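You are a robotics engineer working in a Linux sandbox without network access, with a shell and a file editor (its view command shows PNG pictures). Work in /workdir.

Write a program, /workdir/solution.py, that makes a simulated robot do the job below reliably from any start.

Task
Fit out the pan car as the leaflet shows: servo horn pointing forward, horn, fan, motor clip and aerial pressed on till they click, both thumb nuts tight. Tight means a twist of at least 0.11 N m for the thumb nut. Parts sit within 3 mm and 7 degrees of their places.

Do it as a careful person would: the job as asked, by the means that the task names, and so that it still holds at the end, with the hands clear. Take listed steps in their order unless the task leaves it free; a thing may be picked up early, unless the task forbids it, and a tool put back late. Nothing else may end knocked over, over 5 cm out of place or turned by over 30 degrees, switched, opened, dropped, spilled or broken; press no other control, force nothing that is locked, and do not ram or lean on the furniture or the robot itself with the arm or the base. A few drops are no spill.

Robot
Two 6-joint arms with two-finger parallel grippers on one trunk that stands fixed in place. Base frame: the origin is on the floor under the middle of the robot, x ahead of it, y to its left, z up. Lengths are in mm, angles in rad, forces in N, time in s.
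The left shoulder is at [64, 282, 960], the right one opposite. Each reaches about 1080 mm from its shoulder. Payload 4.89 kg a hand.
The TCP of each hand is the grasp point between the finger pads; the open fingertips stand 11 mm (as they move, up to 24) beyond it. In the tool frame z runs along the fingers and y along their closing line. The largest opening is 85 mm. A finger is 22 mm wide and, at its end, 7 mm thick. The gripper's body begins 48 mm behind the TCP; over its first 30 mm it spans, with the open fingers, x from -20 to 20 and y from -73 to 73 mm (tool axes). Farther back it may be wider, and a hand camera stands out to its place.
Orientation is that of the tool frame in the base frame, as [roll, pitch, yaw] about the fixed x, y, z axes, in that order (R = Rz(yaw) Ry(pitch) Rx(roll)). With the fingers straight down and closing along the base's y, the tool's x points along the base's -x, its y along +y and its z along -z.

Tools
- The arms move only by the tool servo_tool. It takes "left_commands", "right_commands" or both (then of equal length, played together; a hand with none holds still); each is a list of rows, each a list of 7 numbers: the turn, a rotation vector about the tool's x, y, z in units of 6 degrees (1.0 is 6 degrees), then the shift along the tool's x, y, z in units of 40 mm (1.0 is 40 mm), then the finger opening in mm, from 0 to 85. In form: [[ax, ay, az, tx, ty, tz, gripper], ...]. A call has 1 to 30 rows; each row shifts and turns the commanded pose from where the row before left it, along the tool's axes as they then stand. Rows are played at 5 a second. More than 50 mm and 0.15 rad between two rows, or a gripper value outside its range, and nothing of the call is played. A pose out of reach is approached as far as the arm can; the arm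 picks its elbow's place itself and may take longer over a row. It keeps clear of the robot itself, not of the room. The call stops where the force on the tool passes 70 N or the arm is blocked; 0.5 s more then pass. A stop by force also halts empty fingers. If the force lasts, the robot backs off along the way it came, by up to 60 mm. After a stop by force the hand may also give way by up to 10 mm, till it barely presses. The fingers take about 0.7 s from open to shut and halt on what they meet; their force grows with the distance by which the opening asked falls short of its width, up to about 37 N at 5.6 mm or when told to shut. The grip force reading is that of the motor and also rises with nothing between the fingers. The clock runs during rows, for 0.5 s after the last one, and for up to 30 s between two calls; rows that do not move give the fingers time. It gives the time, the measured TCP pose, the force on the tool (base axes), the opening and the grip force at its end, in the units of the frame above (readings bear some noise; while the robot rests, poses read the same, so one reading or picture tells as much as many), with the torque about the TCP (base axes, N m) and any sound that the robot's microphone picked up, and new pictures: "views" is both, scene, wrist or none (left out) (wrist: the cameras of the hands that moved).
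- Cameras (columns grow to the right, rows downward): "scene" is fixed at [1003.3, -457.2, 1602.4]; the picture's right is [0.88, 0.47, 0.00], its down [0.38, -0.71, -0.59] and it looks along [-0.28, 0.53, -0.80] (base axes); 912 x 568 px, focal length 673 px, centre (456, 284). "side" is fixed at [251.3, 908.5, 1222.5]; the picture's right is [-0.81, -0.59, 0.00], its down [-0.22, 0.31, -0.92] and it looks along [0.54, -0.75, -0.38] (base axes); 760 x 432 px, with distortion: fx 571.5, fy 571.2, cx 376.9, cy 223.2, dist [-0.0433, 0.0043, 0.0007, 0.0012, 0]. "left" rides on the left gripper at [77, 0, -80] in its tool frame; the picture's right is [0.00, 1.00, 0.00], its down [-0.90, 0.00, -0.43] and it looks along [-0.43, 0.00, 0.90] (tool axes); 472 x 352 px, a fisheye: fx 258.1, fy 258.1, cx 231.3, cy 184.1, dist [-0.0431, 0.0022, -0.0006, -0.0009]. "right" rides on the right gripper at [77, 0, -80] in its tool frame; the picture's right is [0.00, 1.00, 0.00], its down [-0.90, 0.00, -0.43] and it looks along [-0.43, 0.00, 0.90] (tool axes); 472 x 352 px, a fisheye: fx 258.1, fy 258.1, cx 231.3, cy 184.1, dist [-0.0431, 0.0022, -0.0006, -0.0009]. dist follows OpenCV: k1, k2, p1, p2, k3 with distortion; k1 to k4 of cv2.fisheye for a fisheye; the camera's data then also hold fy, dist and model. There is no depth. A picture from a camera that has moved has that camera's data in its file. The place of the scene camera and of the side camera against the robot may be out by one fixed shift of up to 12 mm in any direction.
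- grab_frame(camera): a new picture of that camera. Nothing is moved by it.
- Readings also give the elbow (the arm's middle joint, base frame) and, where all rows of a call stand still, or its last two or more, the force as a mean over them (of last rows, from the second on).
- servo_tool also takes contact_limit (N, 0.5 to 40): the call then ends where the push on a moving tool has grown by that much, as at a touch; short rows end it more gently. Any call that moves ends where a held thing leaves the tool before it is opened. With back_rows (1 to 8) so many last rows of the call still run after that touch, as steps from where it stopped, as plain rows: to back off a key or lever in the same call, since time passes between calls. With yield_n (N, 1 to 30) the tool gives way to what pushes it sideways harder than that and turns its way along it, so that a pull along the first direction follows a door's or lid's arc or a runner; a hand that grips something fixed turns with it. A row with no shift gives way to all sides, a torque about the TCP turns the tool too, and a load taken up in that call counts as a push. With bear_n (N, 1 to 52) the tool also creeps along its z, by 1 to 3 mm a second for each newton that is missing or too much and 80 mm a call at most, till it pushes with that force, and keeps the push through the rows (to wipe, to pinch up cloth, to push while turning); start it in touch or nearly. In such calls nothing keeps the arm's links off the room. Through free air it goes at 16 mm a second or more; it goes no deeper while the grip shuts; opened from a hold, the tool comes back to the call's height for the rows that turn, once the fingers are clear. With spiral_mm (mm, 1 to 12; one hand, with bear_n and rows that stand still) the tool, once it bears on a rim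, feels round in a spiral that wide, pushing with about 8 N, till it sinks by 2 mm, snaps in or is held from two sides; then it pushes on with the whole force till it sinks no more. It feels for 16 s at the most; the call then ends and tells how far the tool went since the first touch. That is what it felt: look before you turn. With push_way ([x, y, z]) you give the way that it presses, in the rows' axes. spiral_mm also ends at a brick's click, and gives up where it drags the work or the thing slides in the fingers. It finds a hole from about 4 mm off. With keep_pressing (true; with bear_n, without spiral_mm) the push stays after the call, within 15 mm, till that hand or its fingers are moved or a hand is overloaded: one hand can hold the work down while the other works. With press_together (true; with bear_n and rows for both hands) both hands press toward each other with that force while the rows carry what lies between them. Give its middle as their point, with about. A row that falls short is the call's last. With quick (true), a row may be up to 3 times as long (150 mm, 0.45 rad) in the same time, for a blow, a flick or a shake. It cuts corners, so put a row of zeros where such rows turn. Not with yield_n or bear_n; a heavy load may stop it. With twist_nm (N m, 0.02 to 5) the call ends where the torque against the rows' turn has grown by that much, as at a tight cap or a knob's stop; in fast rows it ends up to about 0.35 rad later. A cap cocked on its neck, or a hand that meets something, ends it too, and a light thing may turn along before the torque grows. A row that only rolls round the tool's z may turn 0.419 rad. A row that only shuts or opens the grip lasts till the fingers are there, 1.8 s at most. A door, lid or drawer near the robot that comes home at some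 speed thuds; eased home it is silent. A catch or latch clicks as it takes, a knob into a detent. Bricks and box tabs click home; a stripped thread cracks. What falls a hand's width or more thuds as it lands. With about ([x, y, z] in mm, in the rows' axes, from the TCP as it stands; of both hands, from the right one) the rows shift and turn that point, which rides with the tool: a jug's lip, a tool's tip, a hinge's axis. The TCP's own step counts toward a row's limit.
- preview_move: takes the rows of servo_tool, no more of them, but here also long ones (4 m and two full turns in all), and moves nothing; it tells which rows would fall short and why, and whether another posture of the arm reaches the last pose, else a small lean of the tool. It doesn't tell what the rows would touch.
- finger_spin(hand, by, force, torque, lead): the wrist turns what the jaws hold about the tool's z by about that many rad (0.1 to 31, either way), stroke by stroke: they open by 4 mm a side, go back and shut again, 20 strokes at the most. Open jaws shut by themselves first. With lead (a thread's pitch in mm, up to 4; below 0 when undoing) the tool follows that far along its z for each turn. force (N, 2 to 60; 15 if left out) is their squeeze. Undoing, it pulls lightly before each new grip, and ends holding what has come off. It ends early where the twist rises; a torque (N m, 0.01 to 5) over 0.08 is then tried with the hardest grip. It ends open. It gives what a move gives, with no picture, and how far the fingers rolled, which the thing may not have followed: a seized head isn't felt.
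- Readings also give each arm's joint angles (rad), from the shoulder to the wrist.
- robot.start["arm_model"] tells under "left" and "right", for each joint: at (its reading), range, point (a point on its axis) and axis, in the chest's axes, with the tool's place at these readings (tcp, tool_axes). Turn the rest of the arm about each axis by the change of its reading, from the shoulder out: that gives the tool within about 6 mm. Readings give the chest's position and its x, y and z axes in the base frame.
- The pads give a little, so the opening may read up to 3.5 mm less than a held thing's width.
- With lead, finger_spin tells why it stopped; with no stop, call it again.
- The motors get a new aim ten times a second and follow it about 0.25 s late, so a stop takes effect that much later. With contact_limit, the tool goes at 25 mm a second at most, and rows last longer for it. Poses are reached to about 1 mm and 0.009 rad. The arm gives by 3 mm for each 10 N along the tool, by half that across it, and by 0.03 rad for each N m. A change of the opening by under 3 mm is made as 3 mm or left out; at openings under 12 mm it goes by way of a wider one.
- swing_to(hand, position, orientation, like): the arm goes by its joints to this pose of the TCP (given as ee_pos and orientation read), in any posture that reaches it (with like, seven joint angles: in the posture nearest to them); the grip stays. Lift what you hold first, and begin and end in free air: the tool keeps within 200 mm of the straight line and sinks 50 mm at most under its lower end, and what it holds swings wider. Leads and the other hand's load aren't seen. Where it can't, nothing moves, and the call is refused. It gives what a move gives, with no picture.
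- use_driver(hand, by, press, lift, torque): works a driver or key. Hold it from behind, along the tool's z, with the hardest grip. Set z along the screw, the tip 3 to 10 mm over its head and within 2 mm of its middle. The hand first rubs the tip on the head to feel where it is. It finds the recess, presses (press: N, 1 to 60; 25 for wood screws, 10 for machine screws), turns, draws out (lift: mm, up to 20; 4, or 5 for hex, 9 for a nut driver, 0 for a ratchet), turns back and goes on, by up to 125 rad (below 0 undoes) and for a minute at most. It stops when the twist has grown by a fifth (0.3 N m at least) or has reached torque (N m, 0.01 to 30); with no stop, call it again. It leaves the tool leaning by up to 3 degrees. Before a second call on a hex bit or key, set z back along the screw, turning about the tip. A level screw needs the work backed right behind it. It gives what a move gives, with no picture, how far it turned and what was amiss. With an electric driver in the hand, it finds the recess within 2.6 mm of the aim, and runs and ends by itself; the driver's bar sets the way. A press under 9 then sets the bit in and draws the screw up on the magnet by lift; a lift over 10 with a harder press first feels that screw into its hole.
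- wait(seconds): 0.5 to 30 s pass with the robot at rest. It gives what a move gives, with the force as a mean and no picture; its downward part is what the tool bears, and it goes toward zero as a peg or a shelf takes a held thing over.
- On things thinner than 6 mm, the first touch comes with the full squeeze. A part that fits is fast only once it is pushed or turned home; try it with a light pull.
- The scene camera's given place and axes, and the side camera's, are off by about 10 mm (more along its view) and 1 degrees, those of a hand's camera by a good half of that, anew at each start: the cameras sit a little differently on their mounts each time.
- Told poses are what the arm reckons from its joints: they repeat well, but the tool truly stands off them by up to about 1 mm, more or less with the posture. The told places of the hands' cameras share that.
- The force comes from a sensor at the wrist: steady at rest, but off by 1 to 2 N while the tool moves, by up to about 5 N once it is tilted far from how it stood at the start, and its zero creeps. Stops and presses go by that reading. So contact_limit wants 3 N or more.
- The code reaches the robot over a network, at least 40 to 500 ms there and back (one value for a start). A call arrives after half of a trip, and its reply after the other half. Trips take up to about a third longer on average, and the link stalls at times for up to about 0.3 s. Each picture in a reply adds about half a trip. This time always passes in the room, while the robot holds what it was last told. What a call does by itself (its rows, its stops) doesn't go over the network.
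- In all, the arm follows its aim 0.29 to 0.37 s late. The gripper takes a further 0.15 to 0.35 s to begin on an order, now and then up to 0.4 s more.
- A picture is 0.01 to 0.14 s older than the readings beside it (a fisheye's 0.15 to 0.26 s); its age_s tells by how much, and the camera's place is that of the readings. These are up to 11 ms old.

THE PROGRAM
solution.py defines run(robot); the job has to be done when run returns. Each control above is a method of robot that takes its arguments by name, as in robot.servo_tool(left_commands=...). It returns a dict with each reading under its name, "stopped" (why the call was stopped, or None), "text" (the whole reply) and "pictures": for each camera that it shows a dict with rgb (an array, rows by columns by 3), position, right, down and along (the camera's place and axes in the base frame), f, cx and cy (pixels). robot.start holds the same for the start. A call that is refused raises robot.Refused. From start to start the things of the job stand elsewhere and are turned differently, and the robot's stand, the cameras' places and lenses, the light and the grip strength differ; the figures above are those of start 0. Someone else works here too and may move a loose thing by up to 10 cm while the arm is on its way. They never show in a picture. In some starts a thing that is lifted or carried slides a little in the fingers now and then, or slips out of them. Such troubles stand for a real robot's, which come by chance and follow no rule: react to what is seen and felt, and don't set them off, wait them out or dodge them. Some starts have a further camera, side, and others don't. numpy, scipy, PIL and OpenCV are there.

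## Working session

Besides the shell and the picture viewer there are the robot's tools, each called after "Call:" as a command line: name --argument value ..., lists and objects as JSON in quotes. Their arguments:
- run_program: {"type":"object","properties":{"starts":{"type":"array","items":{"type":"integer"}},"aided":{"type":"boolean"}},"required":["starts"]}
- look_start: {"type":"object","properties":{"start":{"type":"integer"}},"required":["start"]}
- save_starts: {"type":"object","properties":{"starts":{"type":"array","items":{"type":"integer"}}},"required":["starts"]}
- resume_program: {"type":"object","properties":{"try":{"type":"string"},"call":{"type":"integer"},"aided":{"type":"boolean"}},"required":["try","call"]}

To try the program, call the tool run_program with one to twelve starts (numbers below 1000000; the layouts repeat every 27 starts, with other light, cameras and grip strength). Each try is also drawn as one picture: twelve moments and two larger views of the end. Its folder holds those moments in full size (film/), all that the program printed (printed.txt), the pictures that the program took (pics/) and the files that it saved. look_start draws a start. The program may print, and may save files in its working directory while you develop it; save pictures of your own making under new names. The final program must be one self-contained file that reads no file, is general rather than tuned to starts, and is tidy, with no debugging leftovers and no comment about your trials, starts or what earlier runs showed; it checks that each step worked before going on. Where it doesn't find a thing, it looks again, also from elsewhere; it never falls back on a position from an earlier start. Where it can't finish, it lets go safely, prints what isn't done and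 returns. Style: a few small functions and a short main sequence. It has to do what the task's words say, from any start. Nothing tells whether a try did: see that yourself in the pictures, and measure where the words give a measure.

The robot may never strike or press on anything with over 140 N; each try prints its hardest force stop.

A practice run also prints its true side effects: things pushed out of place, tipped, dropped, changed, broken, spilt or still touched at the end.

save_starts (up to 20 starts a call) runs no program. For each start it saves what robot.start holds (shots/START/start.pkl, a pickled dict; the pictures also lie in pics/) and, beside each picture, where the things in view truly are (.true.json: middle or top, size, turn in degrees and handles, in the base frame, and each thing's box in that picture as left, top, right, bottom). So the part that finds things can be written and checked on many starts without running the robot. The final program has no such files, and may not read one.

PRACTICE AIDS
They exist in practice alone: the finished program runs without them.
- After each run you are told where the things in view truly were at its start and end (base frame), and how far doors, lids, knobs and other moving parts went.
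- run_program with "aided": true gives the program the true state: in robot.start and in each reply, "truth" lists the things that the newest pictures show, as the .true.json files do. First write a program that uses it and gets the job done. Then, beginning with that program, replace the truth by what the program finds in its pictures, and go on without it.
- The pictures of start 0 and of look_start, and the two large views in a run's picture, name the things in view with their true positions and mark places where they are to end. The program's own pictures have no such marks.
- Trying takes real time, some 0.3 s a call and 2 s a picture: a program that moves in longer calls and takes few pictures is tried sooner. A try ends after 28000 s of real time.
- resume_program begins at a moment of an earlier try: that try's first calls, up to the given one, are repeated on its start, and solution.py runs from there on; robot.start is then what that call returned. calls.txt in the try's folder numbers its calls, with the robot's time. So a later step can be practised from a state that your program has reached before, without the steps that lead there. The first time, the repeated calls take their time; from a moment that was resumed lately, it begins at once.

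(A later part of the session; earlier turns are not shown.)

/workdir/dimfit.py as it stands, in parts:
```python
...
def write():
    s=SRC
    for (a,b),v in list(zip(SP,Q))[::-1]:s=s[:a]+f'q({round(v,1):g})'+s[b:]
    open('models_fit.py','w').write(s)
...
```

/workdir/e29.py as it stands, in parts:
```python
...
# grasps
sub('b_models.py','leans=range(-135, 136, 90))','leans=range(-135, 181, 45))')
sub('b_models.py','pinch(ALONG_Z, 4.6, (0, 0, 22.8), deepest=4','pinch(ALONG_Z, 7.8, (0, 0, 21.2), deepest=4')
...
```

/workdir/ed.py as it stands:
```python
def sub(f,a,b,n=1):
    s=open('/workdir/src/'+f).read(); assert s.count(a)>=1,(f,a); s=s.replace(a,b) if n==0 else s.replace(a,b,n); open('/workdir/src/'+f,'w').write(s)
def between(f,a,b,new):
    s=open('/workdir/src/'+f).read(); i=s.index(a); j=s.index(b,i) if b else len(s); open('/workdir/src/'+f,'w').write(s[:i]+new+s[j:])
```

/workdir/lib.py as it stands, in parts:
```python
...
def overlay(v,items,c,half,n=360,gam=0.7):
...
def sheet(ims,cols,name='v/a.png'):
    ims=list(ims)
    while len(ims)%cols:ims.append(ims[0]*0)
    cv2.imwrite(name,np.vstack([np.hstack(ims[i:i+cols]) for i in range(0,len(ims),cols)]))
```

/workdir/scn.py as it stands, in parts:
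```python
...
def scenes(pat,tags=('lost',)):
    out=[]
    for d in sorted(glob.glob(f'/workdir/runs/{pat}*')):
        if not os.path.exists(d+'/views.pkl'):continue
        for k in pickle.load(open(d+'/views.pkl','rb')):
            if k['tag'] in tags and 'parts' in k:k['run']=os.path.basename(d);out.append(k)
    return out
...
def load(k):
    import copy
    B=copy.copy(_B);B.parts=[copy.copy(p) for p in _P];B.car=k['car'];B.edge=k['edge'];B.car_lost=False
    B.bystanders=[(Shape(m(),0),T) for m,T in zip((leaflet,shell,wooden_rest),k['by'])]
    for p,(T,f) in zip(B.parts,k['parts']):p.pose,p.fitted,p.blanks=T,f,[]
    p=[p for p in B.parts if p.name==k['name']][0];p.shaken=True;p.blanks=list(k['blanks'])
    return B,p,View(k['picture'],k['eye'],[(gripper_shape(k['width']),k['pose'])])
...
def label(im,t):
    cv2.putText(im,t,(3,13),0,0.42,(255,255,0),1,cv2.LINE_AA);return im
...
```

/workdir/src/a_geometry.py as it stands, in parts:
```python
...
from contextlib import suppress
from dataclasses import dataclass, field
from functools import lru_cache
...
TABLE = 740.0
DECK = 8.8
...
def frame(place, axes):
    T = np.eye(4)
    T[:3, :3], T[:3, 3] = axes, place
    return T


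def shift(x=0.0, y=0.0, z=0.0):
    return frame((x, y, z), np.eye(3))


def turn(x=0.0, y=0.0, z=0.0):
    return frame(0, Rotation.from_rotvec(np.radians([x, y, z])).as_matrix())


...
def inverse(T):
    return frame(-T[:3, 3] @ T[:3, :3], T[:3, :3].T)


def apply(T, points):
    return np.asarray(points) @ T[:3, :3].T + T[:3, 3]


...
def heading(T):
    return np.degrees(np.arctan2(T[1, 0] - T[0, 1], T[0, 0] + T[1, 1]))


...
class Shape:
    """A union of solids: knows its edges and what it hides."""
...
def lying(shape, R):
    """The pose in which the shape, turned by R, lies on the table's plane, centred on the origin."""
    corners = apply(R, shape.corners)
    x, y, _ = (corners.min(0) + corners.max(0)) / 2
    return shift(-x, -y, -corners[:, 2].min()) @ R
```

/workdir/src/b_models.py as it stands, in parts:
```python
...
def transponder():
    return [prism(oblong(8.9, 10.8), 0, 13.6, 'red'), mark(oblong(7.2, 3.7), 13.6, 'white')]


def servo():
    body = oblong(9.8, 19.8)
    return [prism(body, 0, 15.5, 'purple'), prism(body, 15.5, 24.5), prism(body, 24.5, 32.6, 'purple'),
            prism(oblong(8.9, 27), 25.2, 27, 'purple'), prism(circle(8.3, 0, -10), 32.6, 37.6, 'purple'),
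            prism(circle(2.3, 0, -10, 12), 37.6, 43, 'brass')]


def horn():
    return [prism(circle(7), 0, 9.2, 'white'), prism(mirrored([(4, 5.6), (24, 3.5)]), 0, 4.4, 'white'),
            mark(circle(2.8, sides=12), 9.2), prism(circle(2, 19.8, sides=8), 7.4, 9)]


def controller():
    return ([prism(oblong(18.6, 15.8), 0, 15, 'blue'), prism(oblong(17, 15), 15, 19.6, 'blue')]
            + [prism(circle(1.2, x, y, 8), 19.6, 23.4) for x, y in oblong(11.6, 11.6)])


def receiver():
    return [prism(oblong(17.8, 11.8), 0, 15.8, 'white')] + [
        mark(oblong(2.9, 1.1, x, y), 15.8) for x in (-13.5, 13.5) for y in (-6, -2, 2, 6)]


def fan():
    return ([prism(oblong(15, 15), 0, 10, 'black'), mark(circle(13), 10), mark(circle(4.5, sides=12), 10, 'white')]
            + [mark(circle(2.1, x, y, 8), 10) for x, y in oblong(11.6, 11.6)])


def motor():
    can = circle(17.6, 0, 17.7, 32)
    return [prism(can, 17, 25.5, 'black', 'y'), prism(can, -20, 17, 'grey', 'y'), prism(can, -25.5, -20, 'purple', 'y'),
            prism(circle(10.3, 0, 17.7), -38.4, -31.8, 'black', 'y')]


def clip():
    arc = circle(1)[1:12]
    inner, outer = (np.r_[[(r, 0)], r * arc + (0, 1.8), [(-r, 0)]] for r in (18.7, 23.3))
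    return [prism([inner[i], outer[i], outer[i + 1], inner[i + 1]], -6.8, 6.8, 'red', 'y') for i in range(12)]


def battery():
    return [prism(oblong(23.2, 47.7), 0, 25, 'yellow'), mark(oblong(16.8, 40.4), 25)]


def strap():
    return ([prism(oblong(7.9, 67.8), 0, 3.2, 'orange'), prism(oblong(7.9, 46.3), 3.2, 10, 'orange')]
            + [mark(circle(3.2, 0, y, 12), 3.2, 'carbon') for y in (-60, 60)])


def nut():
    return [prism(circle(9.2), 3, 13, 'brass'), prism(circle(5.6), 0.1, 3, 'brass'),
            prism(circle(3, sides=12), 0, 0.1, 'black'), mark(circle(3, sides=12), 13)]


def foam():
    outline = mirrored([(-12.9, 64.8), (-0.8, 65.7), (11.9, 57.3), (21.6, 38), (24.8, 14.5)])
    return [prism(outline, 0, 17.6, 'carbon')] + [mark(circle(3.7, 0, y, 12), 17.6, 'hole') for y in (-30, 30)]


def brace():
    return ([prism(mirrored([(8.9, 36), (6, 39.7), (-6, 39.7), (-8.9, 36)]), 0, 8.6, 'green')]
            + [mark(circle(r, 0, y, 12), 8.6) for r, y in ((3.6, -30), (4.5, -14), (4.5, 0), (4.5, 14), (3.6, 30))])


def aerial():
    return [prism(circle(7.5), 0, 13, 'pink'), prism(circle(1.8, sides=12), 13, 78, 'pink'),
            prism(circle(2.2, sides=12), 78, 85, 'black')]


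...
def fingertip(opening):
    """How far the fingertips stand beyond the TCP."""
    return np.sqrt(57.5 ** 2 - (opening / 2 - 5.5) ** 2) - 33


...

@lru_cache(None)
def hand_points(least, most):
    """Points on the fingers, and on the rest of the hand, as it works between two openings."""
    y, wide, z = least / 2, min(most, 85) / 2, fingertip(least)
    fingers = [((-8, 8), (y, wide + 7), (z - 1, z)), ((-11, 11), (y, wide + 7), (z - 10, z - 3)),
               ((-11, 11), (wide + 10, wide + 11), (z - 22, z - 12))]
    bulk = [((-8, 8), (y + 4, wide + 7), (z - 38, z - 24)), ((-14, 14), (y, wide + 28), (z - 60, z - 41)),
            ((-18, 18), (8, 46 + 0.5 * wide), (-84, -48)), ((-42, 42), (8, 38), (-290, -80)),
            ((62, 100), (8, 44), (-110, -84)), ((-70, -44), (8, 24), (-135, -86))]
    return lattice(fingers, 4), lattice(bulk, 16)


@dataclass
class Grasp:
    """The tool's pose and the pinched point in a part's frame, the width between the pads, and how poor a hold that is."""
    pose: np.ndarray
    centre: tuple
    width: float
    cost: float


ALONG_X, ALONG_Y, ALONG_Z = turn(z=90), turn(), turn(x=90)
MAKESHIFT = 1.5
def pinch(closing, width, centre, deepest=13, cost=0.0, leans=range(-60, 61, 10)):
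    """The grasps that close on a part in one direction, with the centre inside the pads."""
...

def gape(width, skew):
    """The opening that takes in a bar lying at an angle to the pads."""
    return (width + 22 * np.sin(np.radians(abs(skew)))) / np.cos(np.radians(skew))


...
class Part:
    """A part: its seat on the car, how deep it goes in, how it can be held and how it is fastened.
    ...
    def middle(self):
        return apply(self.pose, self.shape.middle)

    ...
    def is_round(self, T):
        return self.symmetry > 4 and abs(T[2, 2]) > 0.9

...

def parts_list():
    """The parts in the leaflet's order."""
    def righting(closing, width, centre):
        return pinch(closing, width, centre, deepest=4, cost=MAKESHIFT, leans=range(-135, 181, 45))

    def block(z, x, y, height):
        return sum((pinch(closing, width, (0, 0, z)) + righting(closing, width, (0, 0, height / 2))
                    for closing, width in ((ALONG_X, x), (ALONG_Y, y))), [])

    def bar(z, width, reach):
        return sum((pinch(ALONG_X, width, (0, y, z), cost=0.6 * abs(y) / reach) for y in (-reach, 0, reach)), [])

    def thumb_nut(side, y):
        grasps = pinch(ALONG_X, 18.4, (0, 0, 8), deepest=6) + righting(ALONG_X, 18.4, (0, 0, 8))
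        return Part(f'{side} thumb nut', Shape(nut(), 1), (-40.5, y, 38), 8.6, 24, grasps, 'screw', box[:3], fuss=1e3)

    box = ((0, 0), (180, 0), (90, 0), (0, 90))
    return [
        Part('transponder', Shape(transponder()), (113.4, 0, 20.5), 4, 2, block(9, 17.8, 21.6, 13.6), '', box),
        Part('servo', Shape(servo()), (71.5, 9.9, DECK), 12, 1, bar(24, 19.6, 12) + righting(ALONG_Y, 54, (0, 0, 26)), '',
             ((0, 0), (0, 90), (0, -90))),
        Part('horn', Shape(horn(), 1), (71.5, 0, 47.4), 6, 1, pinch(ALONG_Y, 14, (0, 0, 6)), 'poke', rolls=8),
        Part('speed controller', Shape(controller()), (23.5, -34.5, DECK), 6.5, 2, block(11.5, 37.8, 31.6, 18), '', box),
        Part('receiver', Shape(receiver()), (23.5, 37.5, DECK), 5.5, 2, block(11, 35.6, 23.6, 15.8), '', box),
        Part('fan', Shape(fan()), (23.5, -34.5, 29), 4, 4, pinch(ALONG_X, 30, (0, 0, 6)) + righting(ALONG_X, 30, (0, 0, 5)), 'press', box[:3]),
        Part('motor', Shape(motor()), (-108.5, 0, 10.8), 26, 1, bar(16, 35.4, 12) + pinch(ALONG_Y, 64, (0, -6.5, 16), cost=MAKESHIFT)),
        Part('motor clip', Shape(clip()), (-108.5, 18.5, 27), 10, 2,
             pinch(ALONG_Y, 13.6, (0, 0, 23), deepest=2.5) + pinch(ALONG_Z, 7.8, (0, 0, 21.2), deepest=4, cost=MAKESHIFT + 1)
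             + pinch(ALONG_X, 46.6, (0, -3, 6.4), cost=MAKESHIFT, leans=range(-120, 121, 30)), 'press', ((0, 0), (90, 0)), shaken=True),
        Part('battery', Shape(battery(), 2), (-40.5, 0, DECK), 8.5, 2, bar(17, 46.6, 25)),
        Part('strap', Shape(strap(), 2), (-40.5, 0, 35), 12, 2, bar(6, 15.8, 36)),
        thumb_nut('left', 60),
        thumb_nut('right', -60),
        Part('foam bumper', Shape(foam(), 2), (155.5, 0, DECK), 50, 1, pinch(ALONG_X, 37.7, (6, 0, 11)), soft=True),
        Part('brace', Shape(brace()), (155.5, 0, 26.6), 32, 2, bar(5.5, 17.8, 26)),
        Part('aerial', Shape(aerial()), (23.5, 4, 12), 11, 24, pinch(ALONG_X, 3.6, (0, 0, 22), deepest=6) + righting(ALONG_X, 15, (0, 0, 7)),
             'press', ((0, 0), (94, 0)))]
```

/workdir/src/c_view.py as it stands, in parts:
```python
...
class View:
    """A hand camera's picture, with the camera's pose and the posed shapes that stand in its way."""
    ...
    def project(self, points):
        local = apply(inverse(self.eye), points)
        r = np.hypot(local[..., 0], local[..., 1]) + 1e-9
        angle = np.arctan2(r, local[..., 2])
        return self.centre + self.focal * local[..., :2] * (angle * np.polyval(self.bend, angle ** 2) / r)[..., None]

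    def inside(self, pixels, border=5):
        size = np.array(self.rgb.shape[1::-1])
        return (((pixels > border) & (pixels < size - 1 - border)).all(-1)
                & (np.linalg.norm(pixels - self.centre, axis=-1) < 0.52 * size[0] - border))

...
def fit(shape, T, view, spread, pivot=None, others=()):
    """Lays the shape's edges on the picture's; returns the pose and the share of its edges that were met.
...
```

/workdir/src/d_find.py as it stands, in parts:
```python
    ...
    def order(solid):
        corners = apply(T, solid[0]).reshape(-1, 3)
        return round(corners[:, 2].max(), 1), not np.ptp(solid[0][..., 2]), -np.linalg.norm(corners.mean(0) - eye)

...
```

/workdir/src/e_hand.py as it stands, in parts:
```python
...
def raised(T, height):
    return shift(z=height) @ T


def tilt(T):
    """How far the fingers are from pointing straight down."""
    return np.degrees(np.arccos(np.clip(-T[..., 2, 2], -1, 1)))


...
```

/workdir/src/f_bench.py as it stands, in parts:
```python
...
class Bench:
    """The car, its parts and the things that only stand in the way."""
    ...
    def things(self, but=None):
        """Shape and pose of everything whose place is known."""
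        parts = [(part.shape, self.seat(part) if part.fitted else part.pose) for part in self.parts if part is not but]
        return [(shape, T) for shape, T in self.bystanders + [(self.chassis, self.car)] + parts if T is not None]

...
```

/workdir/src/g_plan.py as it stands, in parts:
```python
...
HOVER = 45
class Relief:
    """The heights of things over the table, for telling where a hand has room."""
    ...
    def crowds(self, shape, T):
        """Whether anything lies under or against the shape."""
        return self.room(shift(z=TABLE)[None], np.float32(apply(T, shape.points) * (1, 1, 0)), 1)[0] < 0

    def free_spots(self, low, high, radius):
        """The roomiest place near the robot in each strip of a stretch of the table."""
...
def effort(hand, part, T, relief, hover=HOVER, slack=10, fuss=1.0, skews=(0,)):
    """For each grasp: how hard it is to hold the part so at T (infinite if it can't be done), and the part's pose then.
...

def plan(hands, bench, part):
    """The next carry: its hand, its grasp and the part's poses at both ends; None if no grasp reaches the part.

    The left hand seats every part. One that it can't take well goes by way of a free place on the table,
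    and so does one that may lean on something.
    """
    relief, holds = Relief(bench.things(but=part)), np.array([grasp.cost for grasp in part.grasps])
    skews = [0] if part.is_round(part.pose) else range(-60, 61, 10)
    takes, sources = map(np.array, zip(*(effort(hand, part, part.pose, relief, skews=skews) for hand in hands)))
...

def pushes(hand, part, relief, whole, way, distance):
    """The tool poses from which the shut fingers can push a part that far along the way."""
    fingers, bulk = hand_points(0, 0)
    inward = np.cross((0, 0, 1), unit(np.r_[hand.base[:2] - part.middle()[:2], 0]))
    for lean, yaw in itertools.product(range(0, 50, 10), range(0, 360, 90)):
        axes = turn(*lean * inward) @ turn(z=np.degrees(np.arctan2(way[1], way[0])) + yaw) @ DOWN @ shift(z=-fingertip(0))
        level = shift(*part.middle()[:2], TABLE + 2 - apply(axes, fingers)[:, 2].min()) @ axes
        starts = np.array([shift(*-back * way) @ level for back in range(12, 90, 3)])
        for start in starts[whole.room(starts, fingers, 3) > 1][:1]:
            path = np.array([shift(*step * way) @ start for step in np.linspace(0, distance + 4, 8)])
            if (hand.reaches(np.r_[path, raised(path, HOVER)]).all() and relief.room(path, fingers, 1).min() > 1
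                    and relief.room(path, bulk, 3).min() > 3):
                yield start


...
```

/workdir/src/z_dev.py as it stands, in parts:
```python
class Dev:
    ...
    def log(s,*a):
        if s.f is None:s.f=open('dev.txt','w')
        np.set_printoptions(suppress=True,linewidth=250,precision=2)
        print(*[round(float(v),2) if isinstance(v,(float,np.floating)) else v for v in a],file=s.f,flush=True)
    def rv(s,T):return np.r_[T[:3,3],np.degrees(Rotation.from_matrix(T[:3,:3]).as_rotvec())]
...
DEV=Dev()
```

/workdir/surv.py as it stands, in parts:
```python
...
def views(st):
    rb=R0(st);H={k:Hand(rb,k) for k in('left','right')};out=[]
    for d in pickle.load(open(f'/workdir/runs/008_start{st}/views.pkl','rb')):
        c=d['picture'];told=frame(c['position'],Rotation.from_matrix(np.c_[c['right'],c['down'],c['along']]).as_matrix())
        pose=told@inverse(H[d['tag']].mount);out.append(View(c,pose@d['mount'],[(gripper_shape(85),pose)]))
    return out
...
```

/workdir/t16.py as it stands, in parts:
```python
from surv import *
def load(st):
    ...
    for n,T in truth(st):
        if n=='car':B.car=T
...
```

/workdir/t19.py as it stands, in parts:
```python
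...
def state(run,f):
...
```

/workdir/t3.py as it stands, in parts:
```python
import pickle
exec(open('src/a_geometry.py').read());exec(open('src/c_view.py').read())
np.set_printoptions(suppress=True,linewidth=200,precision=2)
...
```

Call:
run_program --starts '[43,28,35]' --aided true

```text
start 43: the program ran to its end; ended at 184 s after 65 calls; force stops 0; side effects: none; picture: runs/031_start43/film.png
truly, at the start (base frame, mm): pan car chassis middle [890.0, 245.0, 769.0], turned -85.0 degrees; steering servo middle [680.0, 393.0, 761.0], turned 106.0 degrees; radio receiver middle [686.0, 249.0, 748.0], turned -33.0 degrees; speed controller middle [715.0, 179.0, 752.0], turned -62.0 degrees; lap transponder middle [654.0, 176.0, 747.0], turned 57.0 degrees; short race battery middle [786.0, -204.0, 752.0], turned -125.0 degrees; battery strap middle [926.0, -83.0, 745.0], turned -116.0 degrees; foam bumper middle [854.0, 647.0, 749.0], turned 83.0 degrees; bumper brace middle [671.0, 464.0, 744.0], turned 53.0 degrees; brushless motor middle [996.0, 9.0, 758.0], turned -58.0 degrees; servo horn middle [655.0, 330.0, 745.0], turned 37.0 degrees; cooling fan middle [800.0, -121.0, 745.0], turned 154.0 degrees; motor clip middle [683.0, 81.0, 747.0], turned -119.0 degrees; aerial mast middle [906.0, 557.0, 782.0], turned -55.0 degrees; thumb nut middle [674.0, -72.0, 746.0], turned -9.0 degrees; thumb nut middle [704.0, -22.0, 746.0], turned -92.0 degrees
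truly, at the end (base frame, mm): pan car chassis middle [890.0, 245.0, 769.0], turned -85.0 degrees; steering servo middle [873.0, 316.0, 770.0], turned -84.0 degrees; radio receiver middle [686.0, 249.0, 748.0], turned -33.0 degrees; speed controller middle [715.0, 179.0, 752.0], turned -62.0 degrees; lap transponder middle [654.0, 176.0, 747.0], turned 57.0 degrees; short race battery middle [786.0, -204.0, 752.0], turned -125.0 degrees; battery strap middle [926.0, -83.0, 745.0], turned -116.0 degrees; foam bumper middle [854.0, 647.0, 749.0], turned 83.0 degrees; bumper brace middle [671.0, 464.0, 744.0], turned 53.0 degrees; brushless motor middle [996.0, 9.0, 758.0], turned -58.0 degrees; servo horn middle [882.0, 325.0, 792.0], turned -85.0 degrees; cooling fan middle [800.0, -121.0, 745.0], turned 154.0 degrees; motor clip middle [683.0, 81.0, 747.0], turned -119.0 degrees; aerial mast middle [906.0, 557.0, 782.0], turned -55.0 degrees; thumb nut middle [674.0, -72.0, 746.0], turned -9.0 degrees; thumb nut middle [704.0, -22.0, 746.0], turned -92.0 degrees

start 28: the program ran to its end; ended at 195 s after 62 calls; force stops 0; side effects: none; picture: runs/031_start28/film.png
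truly, at the start (base frame, mm): pan car chassis middle [854.0, 107.0, 769.0], turned -93.0 degrees; steering servo middle [695.0, 360.0, 761.0], turned 80.0 degrees; radio receiver middle [665.0, 463.0, 748.0], turned 169.0 degrees; speed controller middle [699.0, 37.0, 752.0], turned -36.0 degrees; lap transponder middle [671.0, -123.0, 747.0], turned 64.0 degrees; short race battery middle [844.0, -311.0, 752.0], turned 81.0 degrees; battery strap middle [716.0, -71.0, 745.0], turned 175.0 degrees; foam bumper middle [963.0, 353.0, 749.0], turned -88.0 degrees; bumper brace middle [905.0, 427.0, 744.0], turned -93.0 degrees; brushless motor middle [1026.0, -214.0, 758.0], turned -27.0 degrees; servo horn middle [1009.0, 421.0, 745.0], turned 149.0 degrees; cooling fan middle [804.0, -214.0, 745.0], turned -12.0 degrees; motor clip middle [653.0, 246.0, 747.0], turned 20.0 degrees; aerial mast middle [670.0, 419.0, 782.0], turned -116.0 degrees; thumb nut middle [968.0, -202.0, 746.0], turned -60.0 degrees; thumb nut middle [890.0, -100.0, 746.0], turned -67.0 degrees
truly, at the end (base frame, mm): pan car chassis middle [854.0, 107.0, 769.0], turned -93.0 degrees; steering servo middle [848.0, 178.0, 770.0], turned -95.0 degrees; radio receiver middle [665.0, 463.0, 748.0], turned 169.0 degrees; speed controller middle [699.0, 37.0, 752.0], turned -36.0 degrees; lap transponder middle [671.0, -123.0, 747.0], turned 64.0 degrees; short race battery middle [844.0, -311.0, 752.0], turned 81.0 degrees; battery strap middle [716.0, -71.0, 745.0], turned 175.0 degrees; foam bumper middle [963.0, 353.0, 749.0], turned -88.0 degrees; bumper brace middle [905.0, 427.0, 744.0], turned -93.0 degrees; brushless motor middle [1026.0, -214.0, 758.0], turned -27.0 degrees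; servo horn middle [859.0, 186.0, 792.0], turned -92.0 degrees; cooling fan middle [804.0, -214.0, 745.0], turned -12.0 degrees; motor clip middle [653.0, 246.0, 747.0], turned 20.0 degrees; aerial mast middle [670.0, 419.0, 782.0], turned -116.0 degrees; thumb nut middle [968.0, -202.0, 746.0], turned -60.0 degrees; thumb nut middle [890.0, -100.0, 746.0], turned -67.0 degrees

start 35: the program ran to its end; ended at 148 s after 52 calls; force stops 0; side effects: none; picture: runs/031_start35/film.png
truly, at the start (base frame, mm): pan car chassis middle [893.0, 211.0, 769.0], turned -93.0 degrees; steering servo middle [739.0, 356.0, 761.0], turned 17.0 degrees; radio receiver middle [679.0, 406.0, 748.0], turned -178.0 degrees; speed controller middle [722.0, 120.0, 752.0], turned 26.0 degrees; lap transponder middle [872.0, 608.0, 747.0], turned 46.0 degrees; short race battery middle [945.0, -25.0, 752.0], turned -94.0 degrees; battery strap middle [844.0, -216.0, 745.0], turned 55.0 degrees; foam bumper middle [874.0, 440.0, 749.0], turned -106.0 degrees; bumper brace middle [697.0, 613.0, 744.0], turned -115.0 degrees; brushless motor middle [701.0, -42.0, 758.0], turned -35.0 degrees; servo horn middle [709.0, 531.0, 745.0], turned 121.0 degrees; cooling fan middle [642.0, 68.0, 745.0], turned 102.0 degrees; motor clip middle [664.0, 304.0, 747.0], turned 99.0 degrees; aerial mast middle [746.0, 544.0, 782.0], turned -90.0 degrees; thumb nut middle [892.0, -142.0, 746.0], turned 122.0 degrees; thumb nut middle [946.0, -101.0, 746.0], turned -27.0 degrees
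truly, at the end (base frame, mm): pan car chassis middle [893.0, 211.0, 769.0], turned -93.0 degrees; steering servo middle [886.0, 282.0, 770.0], turned -93.0 degrees; radio receiver middle [679.0, 406.0, 748.0], turned -178.0 degrees; speed controller middle [722.0, 120.0, 752.0], turned 26.0 degrees; lap transponder middle [872.0, 608.0, 747.0], turned 46.0 degrees; short race battery middle [945.0, -25.0, 752.0], turned -94.0 degrees; battery strap middle [844.0, -216.0, 745.0], turned 55.0 degrees; foam bumper middle [874.0, 440.0, 749.0], turned -106.0 degrees; bumper brace middle [697.0, 613.0, 744.0], turned -115.0 degrees; brushless motor middle [701.0, -42.0, 758.0], turned -35.0 degrees; servo horn middle [896.0, 290.0, 792.0], turned -92.0 degrees; cooling fan middle [642.0, 68.0, 745.0], turned 102.0 degrees; motor clip middle [664.0, 304.0, 747.0], turned 99.0 degrees; aerial mast middle [746.0, 544.0, 782.0], turned -90.0 degrees; thumb nut middle [892.0, -142.0, 746.0], turned 122.0 degrees; thumb nut middle [946.0, -101.0, 746.0], turned -27.0 degrees
```

```bash
cd /workdir && grep -E "YAW|CHECK|hold|seated" runs/031_start43/dev.txt | cut -c1-150 | tail -12; echo; grep -E "YAW|CHECK|hold|seated" runs/031_start28/dev.txt | cut -c1-150 | tail -12; sed -n '50,85p' runs/030_start43/calls.txt | cut -c1-140; ls runs/030_start43/pics | grep png | sed -n '20,50p' | tr '\n' ' '
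```

```text
  seated [0.   0.   0.63]
  CHECK servo 0.5 [-0.4  -0.38  0.09 -0.12  0.28  1.17] 0.76 
  YAW 37.0 0 -85.0 -84.0 believed car -84.97 hold 
  YAW 36.0 0 -85.0 -84.0 believed car -84.97 hold 
  hold 0.5 [-0.06  0.05  0.  ] [ 0.   -0.    0.65] truth off (tool) [-0.3 -0.4 -0.4] tilt 0/0
  YAW -86.0 0 -85.0 -84.0 believed car -84.97 hold -84.97
  hold 0.36 [ 0.01 -0.    0.01] [ 0.   -0.06 -0.02] truth off (tool) [ 0.6 -0.1 -0.2] tilt 0/0
  seated [0.   0.   1.05]
  YAW -86.0 3 -85.0 -84.0 believed car -84.74 hold 
  CHECK horn 0.6 [ 0.58  0.68  1.6   1.05  1.92 -0.22] 0.66 loose
  YAW -85.0 0 -85.0 -84.0 believed car -84.65 hold 
  CHECK horn 0.58 [ 0.23  0.18  0.06 -0.15 -0.19 -0.43] 0.81 

  YAW 149.0 0 -93.0 -94.0 believed car -92.76 hold 
  YAW 149.0 0 -93.0 -94.0 believed car -92.76 hold 
  YAW 144.0 0 -93.0 -94.0 believed car -92.76 hold 
  YAW 144.0 0 -93.0 -94.0 believed car -92.76 hold 
  hold 0.32 [ 0.63 -0.08  0.  ] [ 0.    0.01 -8.71] truth off (tool) [ 1.4  1.2 -0.4] tilt 0/0
  YAW -93.0 0 -93.0 -94.0 believed car -92.76 hold -92.76
  hold 0.38 [-0.   -0.   -0.04] [ 0.   -0.05  0.  ] truth off (tool) [-0.8 -0.2 -1.2] tilt 0/0
  seated [ 0.    0.   -0.31]
  YAW -92.0 6 -93.0 -95.0 believed car -92.74 hold 
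  CHECK horn 0.65 [-0.36  0.4   1.86 -0.75  3.39  1.33] 0.82 loose
  YAW -92.0 0 -93.0 -95.0 believed car -92.66 hold 
  CHECK horn 0.6 [-0.86 -0.11  0.08 -0.37 -0.19  1.75] 0.84 
50 157.6 s servo_tool
51 158.8 s servo_tool
52 160.3 s servo_tool
53 162.5 s servo_tool
54 167.1 s servo_tool
55 170.2 s servo_tool
56 171.7 s servo_tool
57 173.3 s servo_tool
58 175.2 s servo_tool
59 176.4 s servo_tool
60 178.0 s servo_tool
61 183.5 s servo_tool
62 185.5 s servo_tool
63 187.2 s servo_tool
64 189.1 s servo_tool
65 190.3 s servo_tool
66 191.6 s servo_tool
67 193.2 s servo_tool
68 197.9 s servo_tool
69 199.4 s servo_tool
70 201.0 s servo_tool
71 203.4 s servo_tool
72 204.5 s servo_tool
73 206.9 s servo_tool
74 208.0 s servo_tool
75 210.4 s servo_tool
76 211.5 s servo_tool
77 212.7 s servo_tool
78 214.0 s servo_tool
79 215.7 s servo_tool
80 219.9 s servo_tool
81 223.1 s servo_tool
82 224.5 s servo_tool
83 226.2 s servo_tool
84 228.9 s servo_tool
85 230.3 s servo_tool
039_left.png 040_left.png 047_left.png 054_left.png 061_left.png 063_left.png 070_left.png 072_left.png 078_left.png 080_left.png 087_left.png 101_left.png 103_left.png 109_left.png 111_left.png 118_left.png 119_left.png 125_left.png 127_left.png 134_left.png 135_left.png 141_left.png 143_left.png 157_left.png 160_right.png 165_right.png 173_left.png 179_left.png 181_left.png 187_left.png 189_left.png 
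```

```bash
cd /workdir && export OMP_NUM_THREADS=1 && cat lib.py surv.py t19.py | head -90; cat runs/030_start43/pics/070_left.json | cut -c1-600
```

```text
import glob,pickle,json,time,sys
exec(compile(''.join(open(f).read() for f in sorted(glob.glob('/workdir/src/[a-z]_*.py'))),'src','exec'))
np.set_printoptions(suppress=True,linewidth=200,precision=2)
def overlay(v,items,c,half,n=360,gam=0.7):
    c=np.asarray(c,float);d=c-v.eye[:3,3];L=np.linalg.norm(d);d/=L
    r=unit(v.eye[:3,0]-d*(d@v.eye[:3,0]));dn=np.cross(d,r);a=np.linspace(-half,half,n)
    qq=v.project(c+a[None,:,None]*r+a[:,None,None]*dn).astype(np.float32)
    im=cv2.remap(v.rgb[:,:,::-1],qq,None,cv2.INTER_CUBIC);im=(np.clip(im/230.,0,1)**gam*255).astype(np.uint8)
    for k,(sh,T) in enumerate(items):
        try:e=Edges(v,sh,T,[o for j,o in enumerate(items) if j!=k])
        except Trouble:continue
        D=apply(T,e.points)-v.eye[:3,3];D=D[D@d>1];D=D*(L/(D@d))[:,None]
        for x,y in zip(D@r,D@dn):
            if max(abs(x),abs(y))<half:cv2.circle(im,(int(round((x+half)/2/half*(n-1)*16)),int(round((y+half)/2/half*(n-1)*16))),12,[(0,255,0),(0,255,255),(255,0,255)][k%3],-1,cv2.LINE_AA,4)
    return im
def sheet(ims,cols,name='v/a.png'):
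    ims=list(ims)
    while len(ims)%cols:ims.append(ims[0]*0)
    cv2.imwrite(name,np.vstack([np.hstack(ims[i:i+cols]) for i in range(0,len(ims),cols)]))
from lib import *
STARTS=[1,3,8,13,14,18,23,24,26]
class R0:
    def __init__(s,st):s.start=pickle.load(open(f'/workdir/shots/{st%27}/start.pkl','rb'))
def views(st):
    rb=R0(st);H={k:Hand(rb,k) for k in('left','right')};out=[]
    for d in pickle.load(open(f'/workdir/runs/008_start{st}/views.pkl','rb')):
        c=d['picture'];told=frame(c['position'],Rotation.from_matrix(np.c_[c['right'],c['down'],c['along']]).as_matrix())
        pose=told@inverse(H[d['tag']].mount);out.append(View(c,pose@d['mount'],[(gripper_shape(85),pose)]))
    return out
NAMES={'lap transponder':'transponder','steering servo':'servo','servo horn':'horn','speed controller':'speed controller','radio receiver':'receiver','cooling fan':'fan','brushless motor':'motor','motor clip':'motor clip','short race battery':'battery','battery strap':'strap','thumb nut':'nut','foam bumper':'foam bumper','bumper brace':'brace','aerial mast':'aerial','pan car chassis':'car'}
def pose_of(t):
    n=NAMES[t['name']];T=shift(t['centre'][0],t['centre'][1],t['foot_top_z'][0])@turn(z=t['yaw'])
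    return n,T@{'horn':turn(z=180)@shift(-8.5),'motor':turn(z=180)@shift(0,6.6),'motor clip':shift(0,12.5,6.8)@turn(x=90),'foam bumper':turn(z=180)@shift(-6),'car':turn(z=180),'servo':turn(z=180)}.get(n,np.eye(4))
def truth(st):
    th={}
    for f in sorted(glob.glob(f'/workdir/shots/{st%27}/pics/*.true.json')):
        for t in json.load(open(f))['things']:th[t['name'],tuple(t['centre'])]=t
    return [pose_of(t) for t in th.values()]
def kept(run,tag=None):
    d=sorted(glob.glob(f'/workdir/runs/*{run}*'))[-1];out=[]
    for k in pickle.load(open(d+'/views.pkl','rb')):
        if tag in(None,k['tag']):
            v=View(k['picture'],k['eye'],[(gripper_shape(k.get('width',85)),k['pose'])]);v.k=k;out.append(v)
    return out
from t16 import *
def state(run,f):
    st=int(run.split('start')[1]);rb=R0(st);H=[Hand(rb,'left'),Hand(rb,'right')];B=Bench()
    d=sorted(glob.glob(f'/workdir/runs/*{run}'))[-1];fs=sorted(glob.glob(d+'/state*.pkl'))
    DEV.restore(H,B,fs[f]);return H,B
if __name__=='__main__':
    sheet([draw(*state(r,0),r) for r in sys.argv[1:]],3)
{"position": [794.5, 307.6, 914.6], "right": [-0.0881, 0.9961, 0.0048], "down": [0.8978, 0.0773, 0.4336], "along": [0.4315, 0.0425, -0.9011], "f": 258.1, "cx": 231.3, "cy": 184.1, "fy": 258.1, "dist": [-0.0431, 0.0022, -0.0006, -0.0009], "model": "fisheye", "age_s": 0.213}
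```

```bash
cd /workdir && export OMP_NUM_THREADS=1 && cat > t29.py <<'EOF'
from surv import *
from PIL import Image
K=[k for k in pickle.load(open('runs/031_start43/views.pkl','rb'))]
def told(c):return frame(c['position'],Rotation.from_matrix(np.c_[c['right'],c['down'],c['along']]).as_matrix())
k=[k for k in K if k['tag']=='check'][-1]
corr=inverse(told(k['picture']))@k['eye']
B=Bench();horn=B.parts[2];servo=B.parts[1]
car=pickle.load(open(sorted(glob.glob('runs/031_start43/state*'))[-1],'rb'))['car']
ims=[]
for n in (47,54,61,63,70,72,78,80,87):
    c=json.load(open(f'runs/030_start43/pics/{n:03d}_left.json'));c['rgb']=np.array(Image.open(f'runs/030_start43/pics/{n:03d}_left.png').convert('RGB'))
    v=View(c,told(c)@corr,[])
    try:
        T,m=fit(B.chassis,car,v,(2,2,.5,.1,.1,1));P,mm=fit(horn.shape,T@shift(*horn.seat),v,(1.5,1.5,1.5,1,1,5))
        print(n,m,heading(T),mm,DEV.rv(inverse(T@shift(*horn.seat))@P))
        ims.append(overlay(v,[(horn.shape,T@shift(*horn.seat))],apply(T@shift(*horn.seat),(8,0,4)),35,300))
    except Trouble:print(n,'x')
sheet(ims,5)
EOF
python3 t29.py
```

```text
47 x
54 0.3134296078833638 95.16795378460839 0.15955035076274085 [ 2.9   0.28  1.24 -0.05 -0.14 -3.64]
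61 x
63 0.3426959979520591 95.1830475217466 0.20537215161563188 [-6.37  4.67 -3.22  0.09 -0.06 -0.13]
70 0.36088584241680344 95.16937874389093 0.18781453568309905 [ 4.13  0.21 -1.5  -0.04  0.22  5.49]
72 0.22557827040098413 95.15150548141695 0.4214853514608069 [-2.39 -1.26  3.11  0.11  0.18  0.96]
78 x
80 0.27633956910613006 95.26594102510627 0.24058478349736157 [-3.78 -0.93  1.55 -0.04 -0.18  5.08]
87 0.4132823896546392 95.22986592512959 0.5579901987973124 [ 0.76  0.06  1.17  0.39  0.43 -2.98]
```

View /workdir/v/a.png

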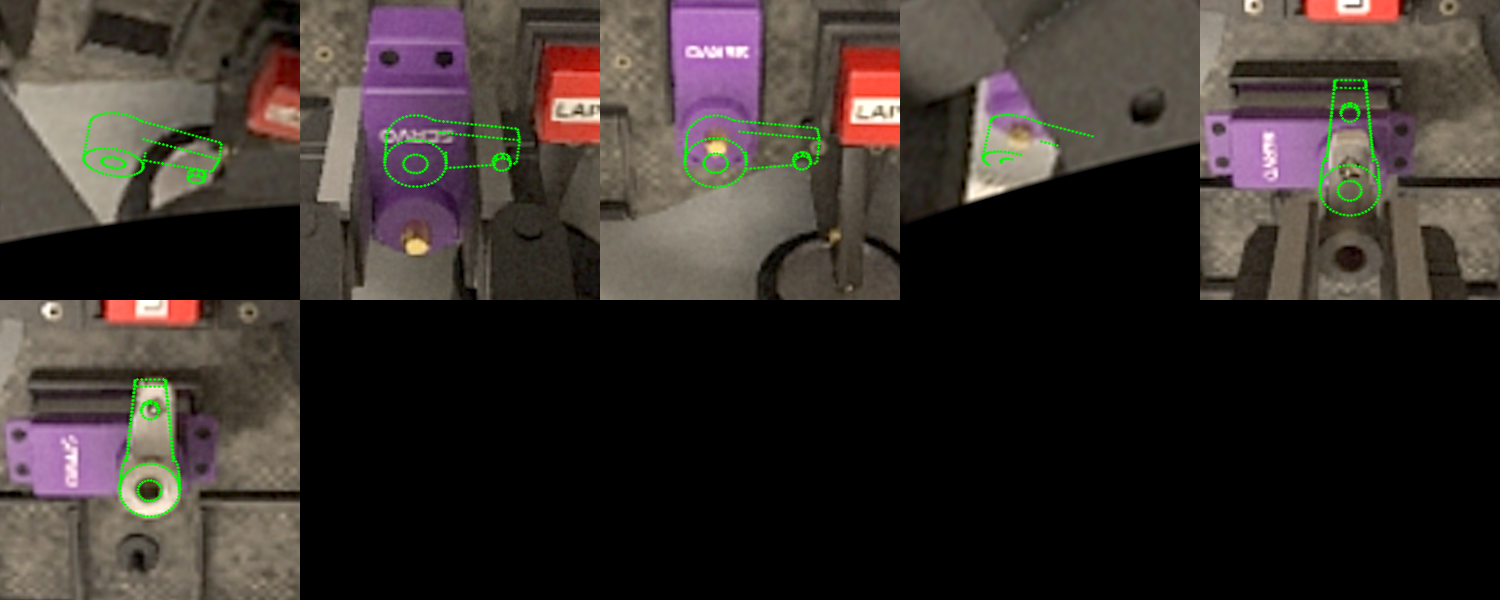

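```bash
cd /workdir && export OMP_NUM_THREADS=1 && sed -i 's/for n in (47,54,61,63,70,72,78,80,87)/for n in (87,101,109,111,118,119,125,127,134,135,141,143)/' t29.py && python3 t29.py; sed -n '86,102p' runs/030_start43/calls.txt | tr '\n' ';'; ls runs/030_start43/pics | grep png | sed -n '28,34p'
```

```text
87 0.4132823896546392 95.22986592512959 0.5579901987973124 [ 0.76  0.06  1.17  0.39  0.43 -2.98]
101 0.40940159060855547 95.22536666208525 0.5813278930466503 [ 0.26  0.51  0.68 -0.28 -0.35 -3.81]
109 x
111 0.32525738670690885 95.28779696374836 0.5286720440566806 [ 0.28  0.28  0.7  -0.34 -0.31 -3.64]
118 0.342865104347032 95.27282181853835 0.5466164607283297 [ 0.35  0.22  0.35 -0.18 -0.27 -3.6 ]
119 0.24940132642382293 95.0920500975378 0.1508513806004258 [ 0.09 -0.15  0.5   0.01 -0.02 -0.31]
125 x
127 0.2821959418074229 95.15870483678718 0.11433563046219104 [ 5.06  4.06 -1.79 -0.08  0.33 -0.68]
134 0.31951877567173576 95.16133895450676 0.33157460604544314 [ 0.36 -0.14  0.04  0.07  0.23  4.83]
135 x
141 x
143 0.3415937090807019 95.25653631527537 0.5394085246458479 [ 0.24  0.33  0.69 -0.21 -0.05 -3.93]
86 232.0 s servo_tool;87 235.6 s servo_tool;88 237.9 s servo_tool;89 239.7 s servo_tool;90 241.9 s servo_tool;91 243.2 s servo_tool;92 244.7 s servo_tool;93 246.8 s servo_tool;94 251.9 s servo_tool;95 254.7 s servo_tool;96 256.1 s servo_tool;97 257.8 s servo_tool;98 259.8 s servo_tool;99 261.1 s servo_tool;100 262.7 s servo_tool;101 266.6 s servo_tool;102 268.7 s servo_tool;078_left.png
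080_left.png
087_left.png
101_left.png
103_left.png
109_left.png
111_left.png
```

```bash
cd /workdir && export OMP_NUM_THREADS=1 && python3 - <<'EOF'
from scn import *
S=scenes('029',('lost',))+scenes('028',('lost',))+scenes('027',('lost',))+scenes('026',('lost',))
seen=set();ims=[]
for k in S:
    t=k['truth']
    if not t:continue
    key=(k['run'],k['name'],tuple(np.round(np.array(t['centre'])/6)))
    if key in seen:continue
    seen.add(key)
    B,p,v=load(k)
    if not v.inside(v.project(np.array(t['centre'],float)),20):continue
    if t['foot_top_z'][0]<741.5 and t.get('tilt',0) in(0,90,180):continue
    ims.append(label(overlay(v,[],t['centre'],55,200,0.6),f"{k['run'][1:3]}/{k['run'][-2:]} {k['name'][:6]} z{t['foot_top_z'][0]-740:.0f} t{t.get('tilt')}"))
print(len(S),len(ims))
sheet(ims,7)
EOF
```

```text
102 12
```

View /workdir/v/a.png

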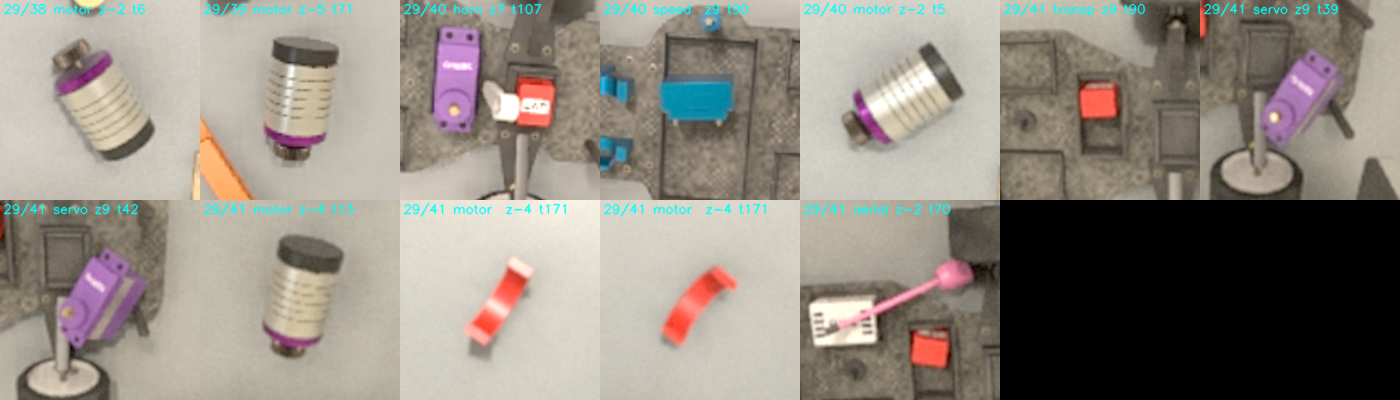

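```bash
cd /workdir && export OMP_NUM_THREADS=1 && cat ed.py && cat > e30.py <<'EOF'
from ed import *
sub('a_geometry','from dataclasses import dataclass, field','from dataclasses import dataclass, field, replace')
sub('b_models','''def gape(width, skew):''','''@lru_cache(None)
def makeshifts(shape):
    """Poor grasps on any end or corner of a shape where the pads meet it squarely."""
    grasps = []
    for closing, lean in itertools.product((ALONG_X, ALONG_Y, ALONG_Z), range(0, 360, 15)):
        axes = closing @ turn(y=lean)
        (x, y, z), middle = apply(inverse(axes), shape.points).T, apply(inverse(axes), shape.middle)
        for aside, depth in itertools.product(np.linspace(x.min() + 4, x.max() - 4, 3 if np.ptp(x) < 45 else 5), (5, 9, 15, 23)):
            under = abs(x - aside) < 10
            tip = z[under].min() + depth
            outer, held = y[under & (z < tip - 2.5)], y[(abs(x - aside) < 12) & (z < tip + 1)]
            width, centre = 2 * np.ceil(np.ptp(held) / 2), (aside, (held.min() + held.max()) / 2, tip - 3)
            if np.ptp(held) - np.ptp(outer) < 1 and width < 70 and tip < z.max() + 3 and tip - z[abs(x - aside) < 24].min() < 55:
                cost = MAKESHIFT + 1 + 6 / depth + np.linalg.norm(centre - middle) / 25
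                grasps += [Grasp(axes @ shift(*centre) @ shift(z=3 - fingertip(width)) @ turn(z=flip), apply(axes, centre), width, cost)
                           for flip in (0, 180)]
    return grasps


def gape(width, skew):''')
between('b_models','def parts_list():','class_end_marker',None) if 0 else None
s=open('src/b_models.py').read();i=s.index('def parts_list():')
s=s[:i]+'''def parts_list():
    """The parts in the leaflet's order."""
    def block(z, x, y):
        return pinch(ALONG_X, x, (0, 0, z)) + pinch(ALONG_Y, y, (0, 0, z))

    def bar(z, width, reach):
        return sum((pinch(ALONG_X, width, (0, y, z), cost=0.6 * abs(y) / reach) for y in (-reach, 0, reach)), [])

    def thumb_nut(side, y):
        grasps = pinch(ALONG_X, 18.4, (0, 0, 8), deepest=6)
        return Part(f'{side} thumb nut', Shape(nut(), 1), (-40.5, y, 38), 8.6, 24, grasps, 'screw', box[:3], fuss=1e3)

    box = ((0, 0), (180, 0), (90, 0), (0, 90))
    return [
        Part('transponder', Shape(transponder()), (113.4, 0, 20.5), 4, 2, block(9, 17.8, 21.6), '', box),
        Part('servo', Shape(servo()), (71.5, 9.9, DECK), 12, 1, bar(24, 19.6, 12), '', ((0, 0), (0, 90), (0, -90))),
        Part('horn', Shape(horn(), 1), (71.5, 0, 47.4), 6, 1, pinch(ALONG_Y, 14, (0, 0, 6)), 'poke', box[:2], rolls=8),
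        Part('speed controller', Shape(controller()), (23.5, -34.5, DECK), 6.5, 2, block(11.5, 37.8, 31.6), '', box),
        Part('receiver', Shape(receiver()), (23.5, 37.5, DECK), 5.5, 2, block(11, 35.6, 23.6), '', box),
        Part('fan', Shape(fan()), (23.5, -34.5, 29), 4, 4, pinch(ALONG_X, 30, (0, 0, 6)), 'press', box[:3]),
        Part('motor', Shape(motor()), (-108.5, 0, 10.8), 26, 1, bar(16, 35.4, 12) + pinch(ALONG_Y, 64, (0, -6.5, 16), cost=MAKESHIFT)),
        Part('motor clip', Shape(clip()), (-108.5, 18.5, 27), 10, 2,
             pinch(ALONG_Y, 13.6, (0, 0, 23), deepest=2.5) + pinch(ALONG_Z, 7.8, (0, 0, 21.2), deepest=4, cost=MAKESHIFT + 1)
             + pinch(ALONG_X, 46.6, (0, -3, 6.4), cost=MAKESHIFT, leans=range(-120, 121, 30)), 'press', box[:3], shaken=True),
        Part('battery', Shape(battery(), 2), (-40.5, 0, DECK), 8.5, 2, bar(17, 46.6, 25), '', box),
        Part('strap', Shape(strap(), 2), (-40.5, 0, 35), 12, 2, bar(6, 15.8, 36), '', box[:2] + box[3:]),
        thumb_nut('left', 60),
        thumb_nut('right', -60),
        Part('foam bumper', Shape(foam(), 2), (155.5, 0, DECK), 50, 1, pinch(ALONG_X, 37.7, (6, 0, 11)), soft=True),
        Part('brace', Shape(brace()), (155.5, 0, 26.6), 32, 2, bar(5.5, 17.8, 26), '', box[::3]),
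        Part('aerial', Shape(aerial()), (23.5, 4, 12), 11, 24, pinch(ALONG_X, 3.6, (0, 0, 22), deepest=6), 'press', ((0, 0), (94, 0)))]
'''
open('src/b_models.py','w').write(s)
s=open('src/g_plan.py').read();i=s.index('def plan(hands');j=s.index('def pushes(')
s=s[:i]+'''def stopovers(hands, bench, part, relief, awkward):
    """The ways of leaving the part on a free place: the efforts and poses of putting it down, and the efforts of taking it again.

    One that can't be turned all the way may be left leaning, so that it tips over into its usual stance.
    """
    def efforts(T):
        return [np.array(both) for both in zip(*(effort(hand, part, T, relief, HOVER + 15, 14) for hand in hands))]

    def distance(spot):
        return np.linalg.norm(spot - part.middle()[:2])

    rests = part.rests(45 if awkward else 30, tumbled=awkward or part.pose[2, 2] < 0.5)
    radius = max(np.linalg.norm(apply(rest, part.shape.corners)[:, :2], axis=1).max() for rest in rests)
    spots = sorted(relief.free_spots((bench.edge - 10, -250), (860, 560), radius), key=distance)
    for spot, rest in itertools.product(spots[:3 if awkward else None], rests):
        there, twins = efforts(shift(*spot, TABLE) @ rest)
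        yield there + distance(spot) / 3000, twins, there
        for lean in ((60, 0), (-60, 0), (0, 40), (0, -40))[::part.symmetry] * (awkward and bool(rest[2, 2] > 0.9)):
            put, twins = efforts(shift(*spot, TABLE) @ lying(part.shape, rest @ turn(*lean)))
            yield put + 12, twins, there


def plan(hands, bench, part, awkward=False):
    """The next carry: its hand, its grasp and the part's poses at both ends; None if no grasp reaches the part.

    The left hand seats every part. One that it can't take well goes by way of a free place on the table,
    and so does one that may lean on something.
    """
    relief = Relief(bench.things(but=part))
    part = replace(part, grasps=part.grasps + makeshifts(part.shape)) if awkward else part
    holds, crowded = np.array([grasp.cost for grasp in part.grasps]), relief.crowds(part.shape, part.pose)
    skews = [0] if awkward or part.is_round(part.pose) else range(-60, 61, 10)
    takes, sources = map(np.array, zip(*(effort(hand, part, part.pose, relief, skews=skews) for hand in hands)))
    (direct, indirect), (seats, stops) = np.full((2, *takes.shape), np.inf), np.zeros((2, *sources.shape))
    seat = raised(bench.seat(part), 3 * (part.fastening == 'screw'))
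    direct[0], seats[0] = effort(hands[0], part, seat, relief, part.entry + 12, 1, part.fuss)
    direct[0, holds > MAKESHIFT] = np.inf
    if takes.min() < np.inf and (crowded or (takes + holds + direct).min() > 1 + (holds + direct).min()):
        for put, twins, take in list(stopovers(hands, bench, part, relief, awkward)) * 3:
            through = put + 1 + (take + holds + np.minimum(direct, indirect)).min()
            stops[through < indirect] = twins[through < indirect]
            indirect = np.minimum(indirect, through)
    seated = (direct < indirect) & (not crowded)
    total, goals = takes + holds + np.where(seated, direct, indirect), np.where(seated[..., None, None], seats, stops)
    if total.min() == np.inf:
        return None
    side, index = np.unravel_index(total.argmin(), total.shape)
    DEV.log('  plan', part.name, 'CROWDED' * int(crowded), 'AWK' * awkward, total.min(), hands[side].side, 'tilts', tilt(sources[side, index] @ part.grasps[index].pose), tilt(goals[side, index] @ part.grasps[index].pose), 'w', part.grasps[index].width, 'c', np.array(part.grasps[index].centre).round(), 'to', goals[side, index][:3, 3].round(), round(np.degrees(np.arccos(np.clip(goals[side, index][2, 2], -1, 1)))))  #D
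    return hands[side], part.grasps[index], sources[side, index], goals[side, index]


'''+s[j:]
open('src/g_plan.py','w').write(s)
EOF
python3 e30.py && cat > t30.py <<'EOF'
from t19 import *
import time
DEV.log=print
H,B=state('028_start32',0)
for p in B.parts:
    if len(sys.argv)>1 and not any(a in p.name for a in sys.argv[1:]):continue
    if 'right' in p.name:continue
    keep=p.pose;t=time.time();print(p.name,len(makeshifts(p.shape)),round(time.time()-t,1))
    spot=max(Relief(B.things(but=p)).free_spots((680,-250),(860,560),60),key=lambda s:-abs(s[1]))
    for st in p.stances[1:]:
        p.shaken=True;p.pose=shift(*spot,TABLE)@turn(z=25)@lying(p.shape,turn(*st));t=time.time()
        print(' ',st,end='');r=plan(H,B,p) or plan(H,B,p,True);print('     ',round(time.time()-t,1),'' if r else 'NONE')
    p.pose=keep
EOF
timeout 550 python3 t30.py 2>&1 | cut -c1-160
```

```text
def sub(f,a,b,n=1):
    s=open('/workdir/src/'+f).read(); assert s.count(a)>=1,(f,a); s=s.replace(a,b) if n==0 else s.replace(a,b,n); open('/workdir/src/'+f,'w').write(s)
def between(f,a,b,new):
    s=open('/workdir/src/'+f).read(); i=s.index(a); j=s.index(b,i) if b else len(s); open('/workdir/src/'+f,'w').write(s[:i]+new+s[j:])
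python3.13: can't open file '/workdir/t30.py': [Errno 2] No such file or directoryTraceback (most recent call last):
  File "/workdir/e30.py", line 2, in <module>
    sub('a_geometry','from dataclasses import dataclass, field','from dataclasses import dataclass, field, replace')
    ~~~^^^^^^^^^^^^^^^^^^^^^^^^^^^^^^^^^^^^^^^^^^^^^^^^^^^^^^^^^^^^^^^^^^^^^^^^^^^^^^^^^^^^^^^^^^^^^^^^^^^^^^^^^^^^^
  File "/workdir/ed.py", line 2, in sub
    s=open('/workdir/src/'+f).read(); assert s.count(a)>=1,(f,a); s=s.replace(a,b) if n==0 else s.replace(a,b,n); open('/workdir/src/'+f,'w').write(s)
      ~~~~^^^^^^^^^^^^^^^^^^^
FileNotFoundError: [Errno 2] No such file or directory: '/workdir/src/a_geometry'
```

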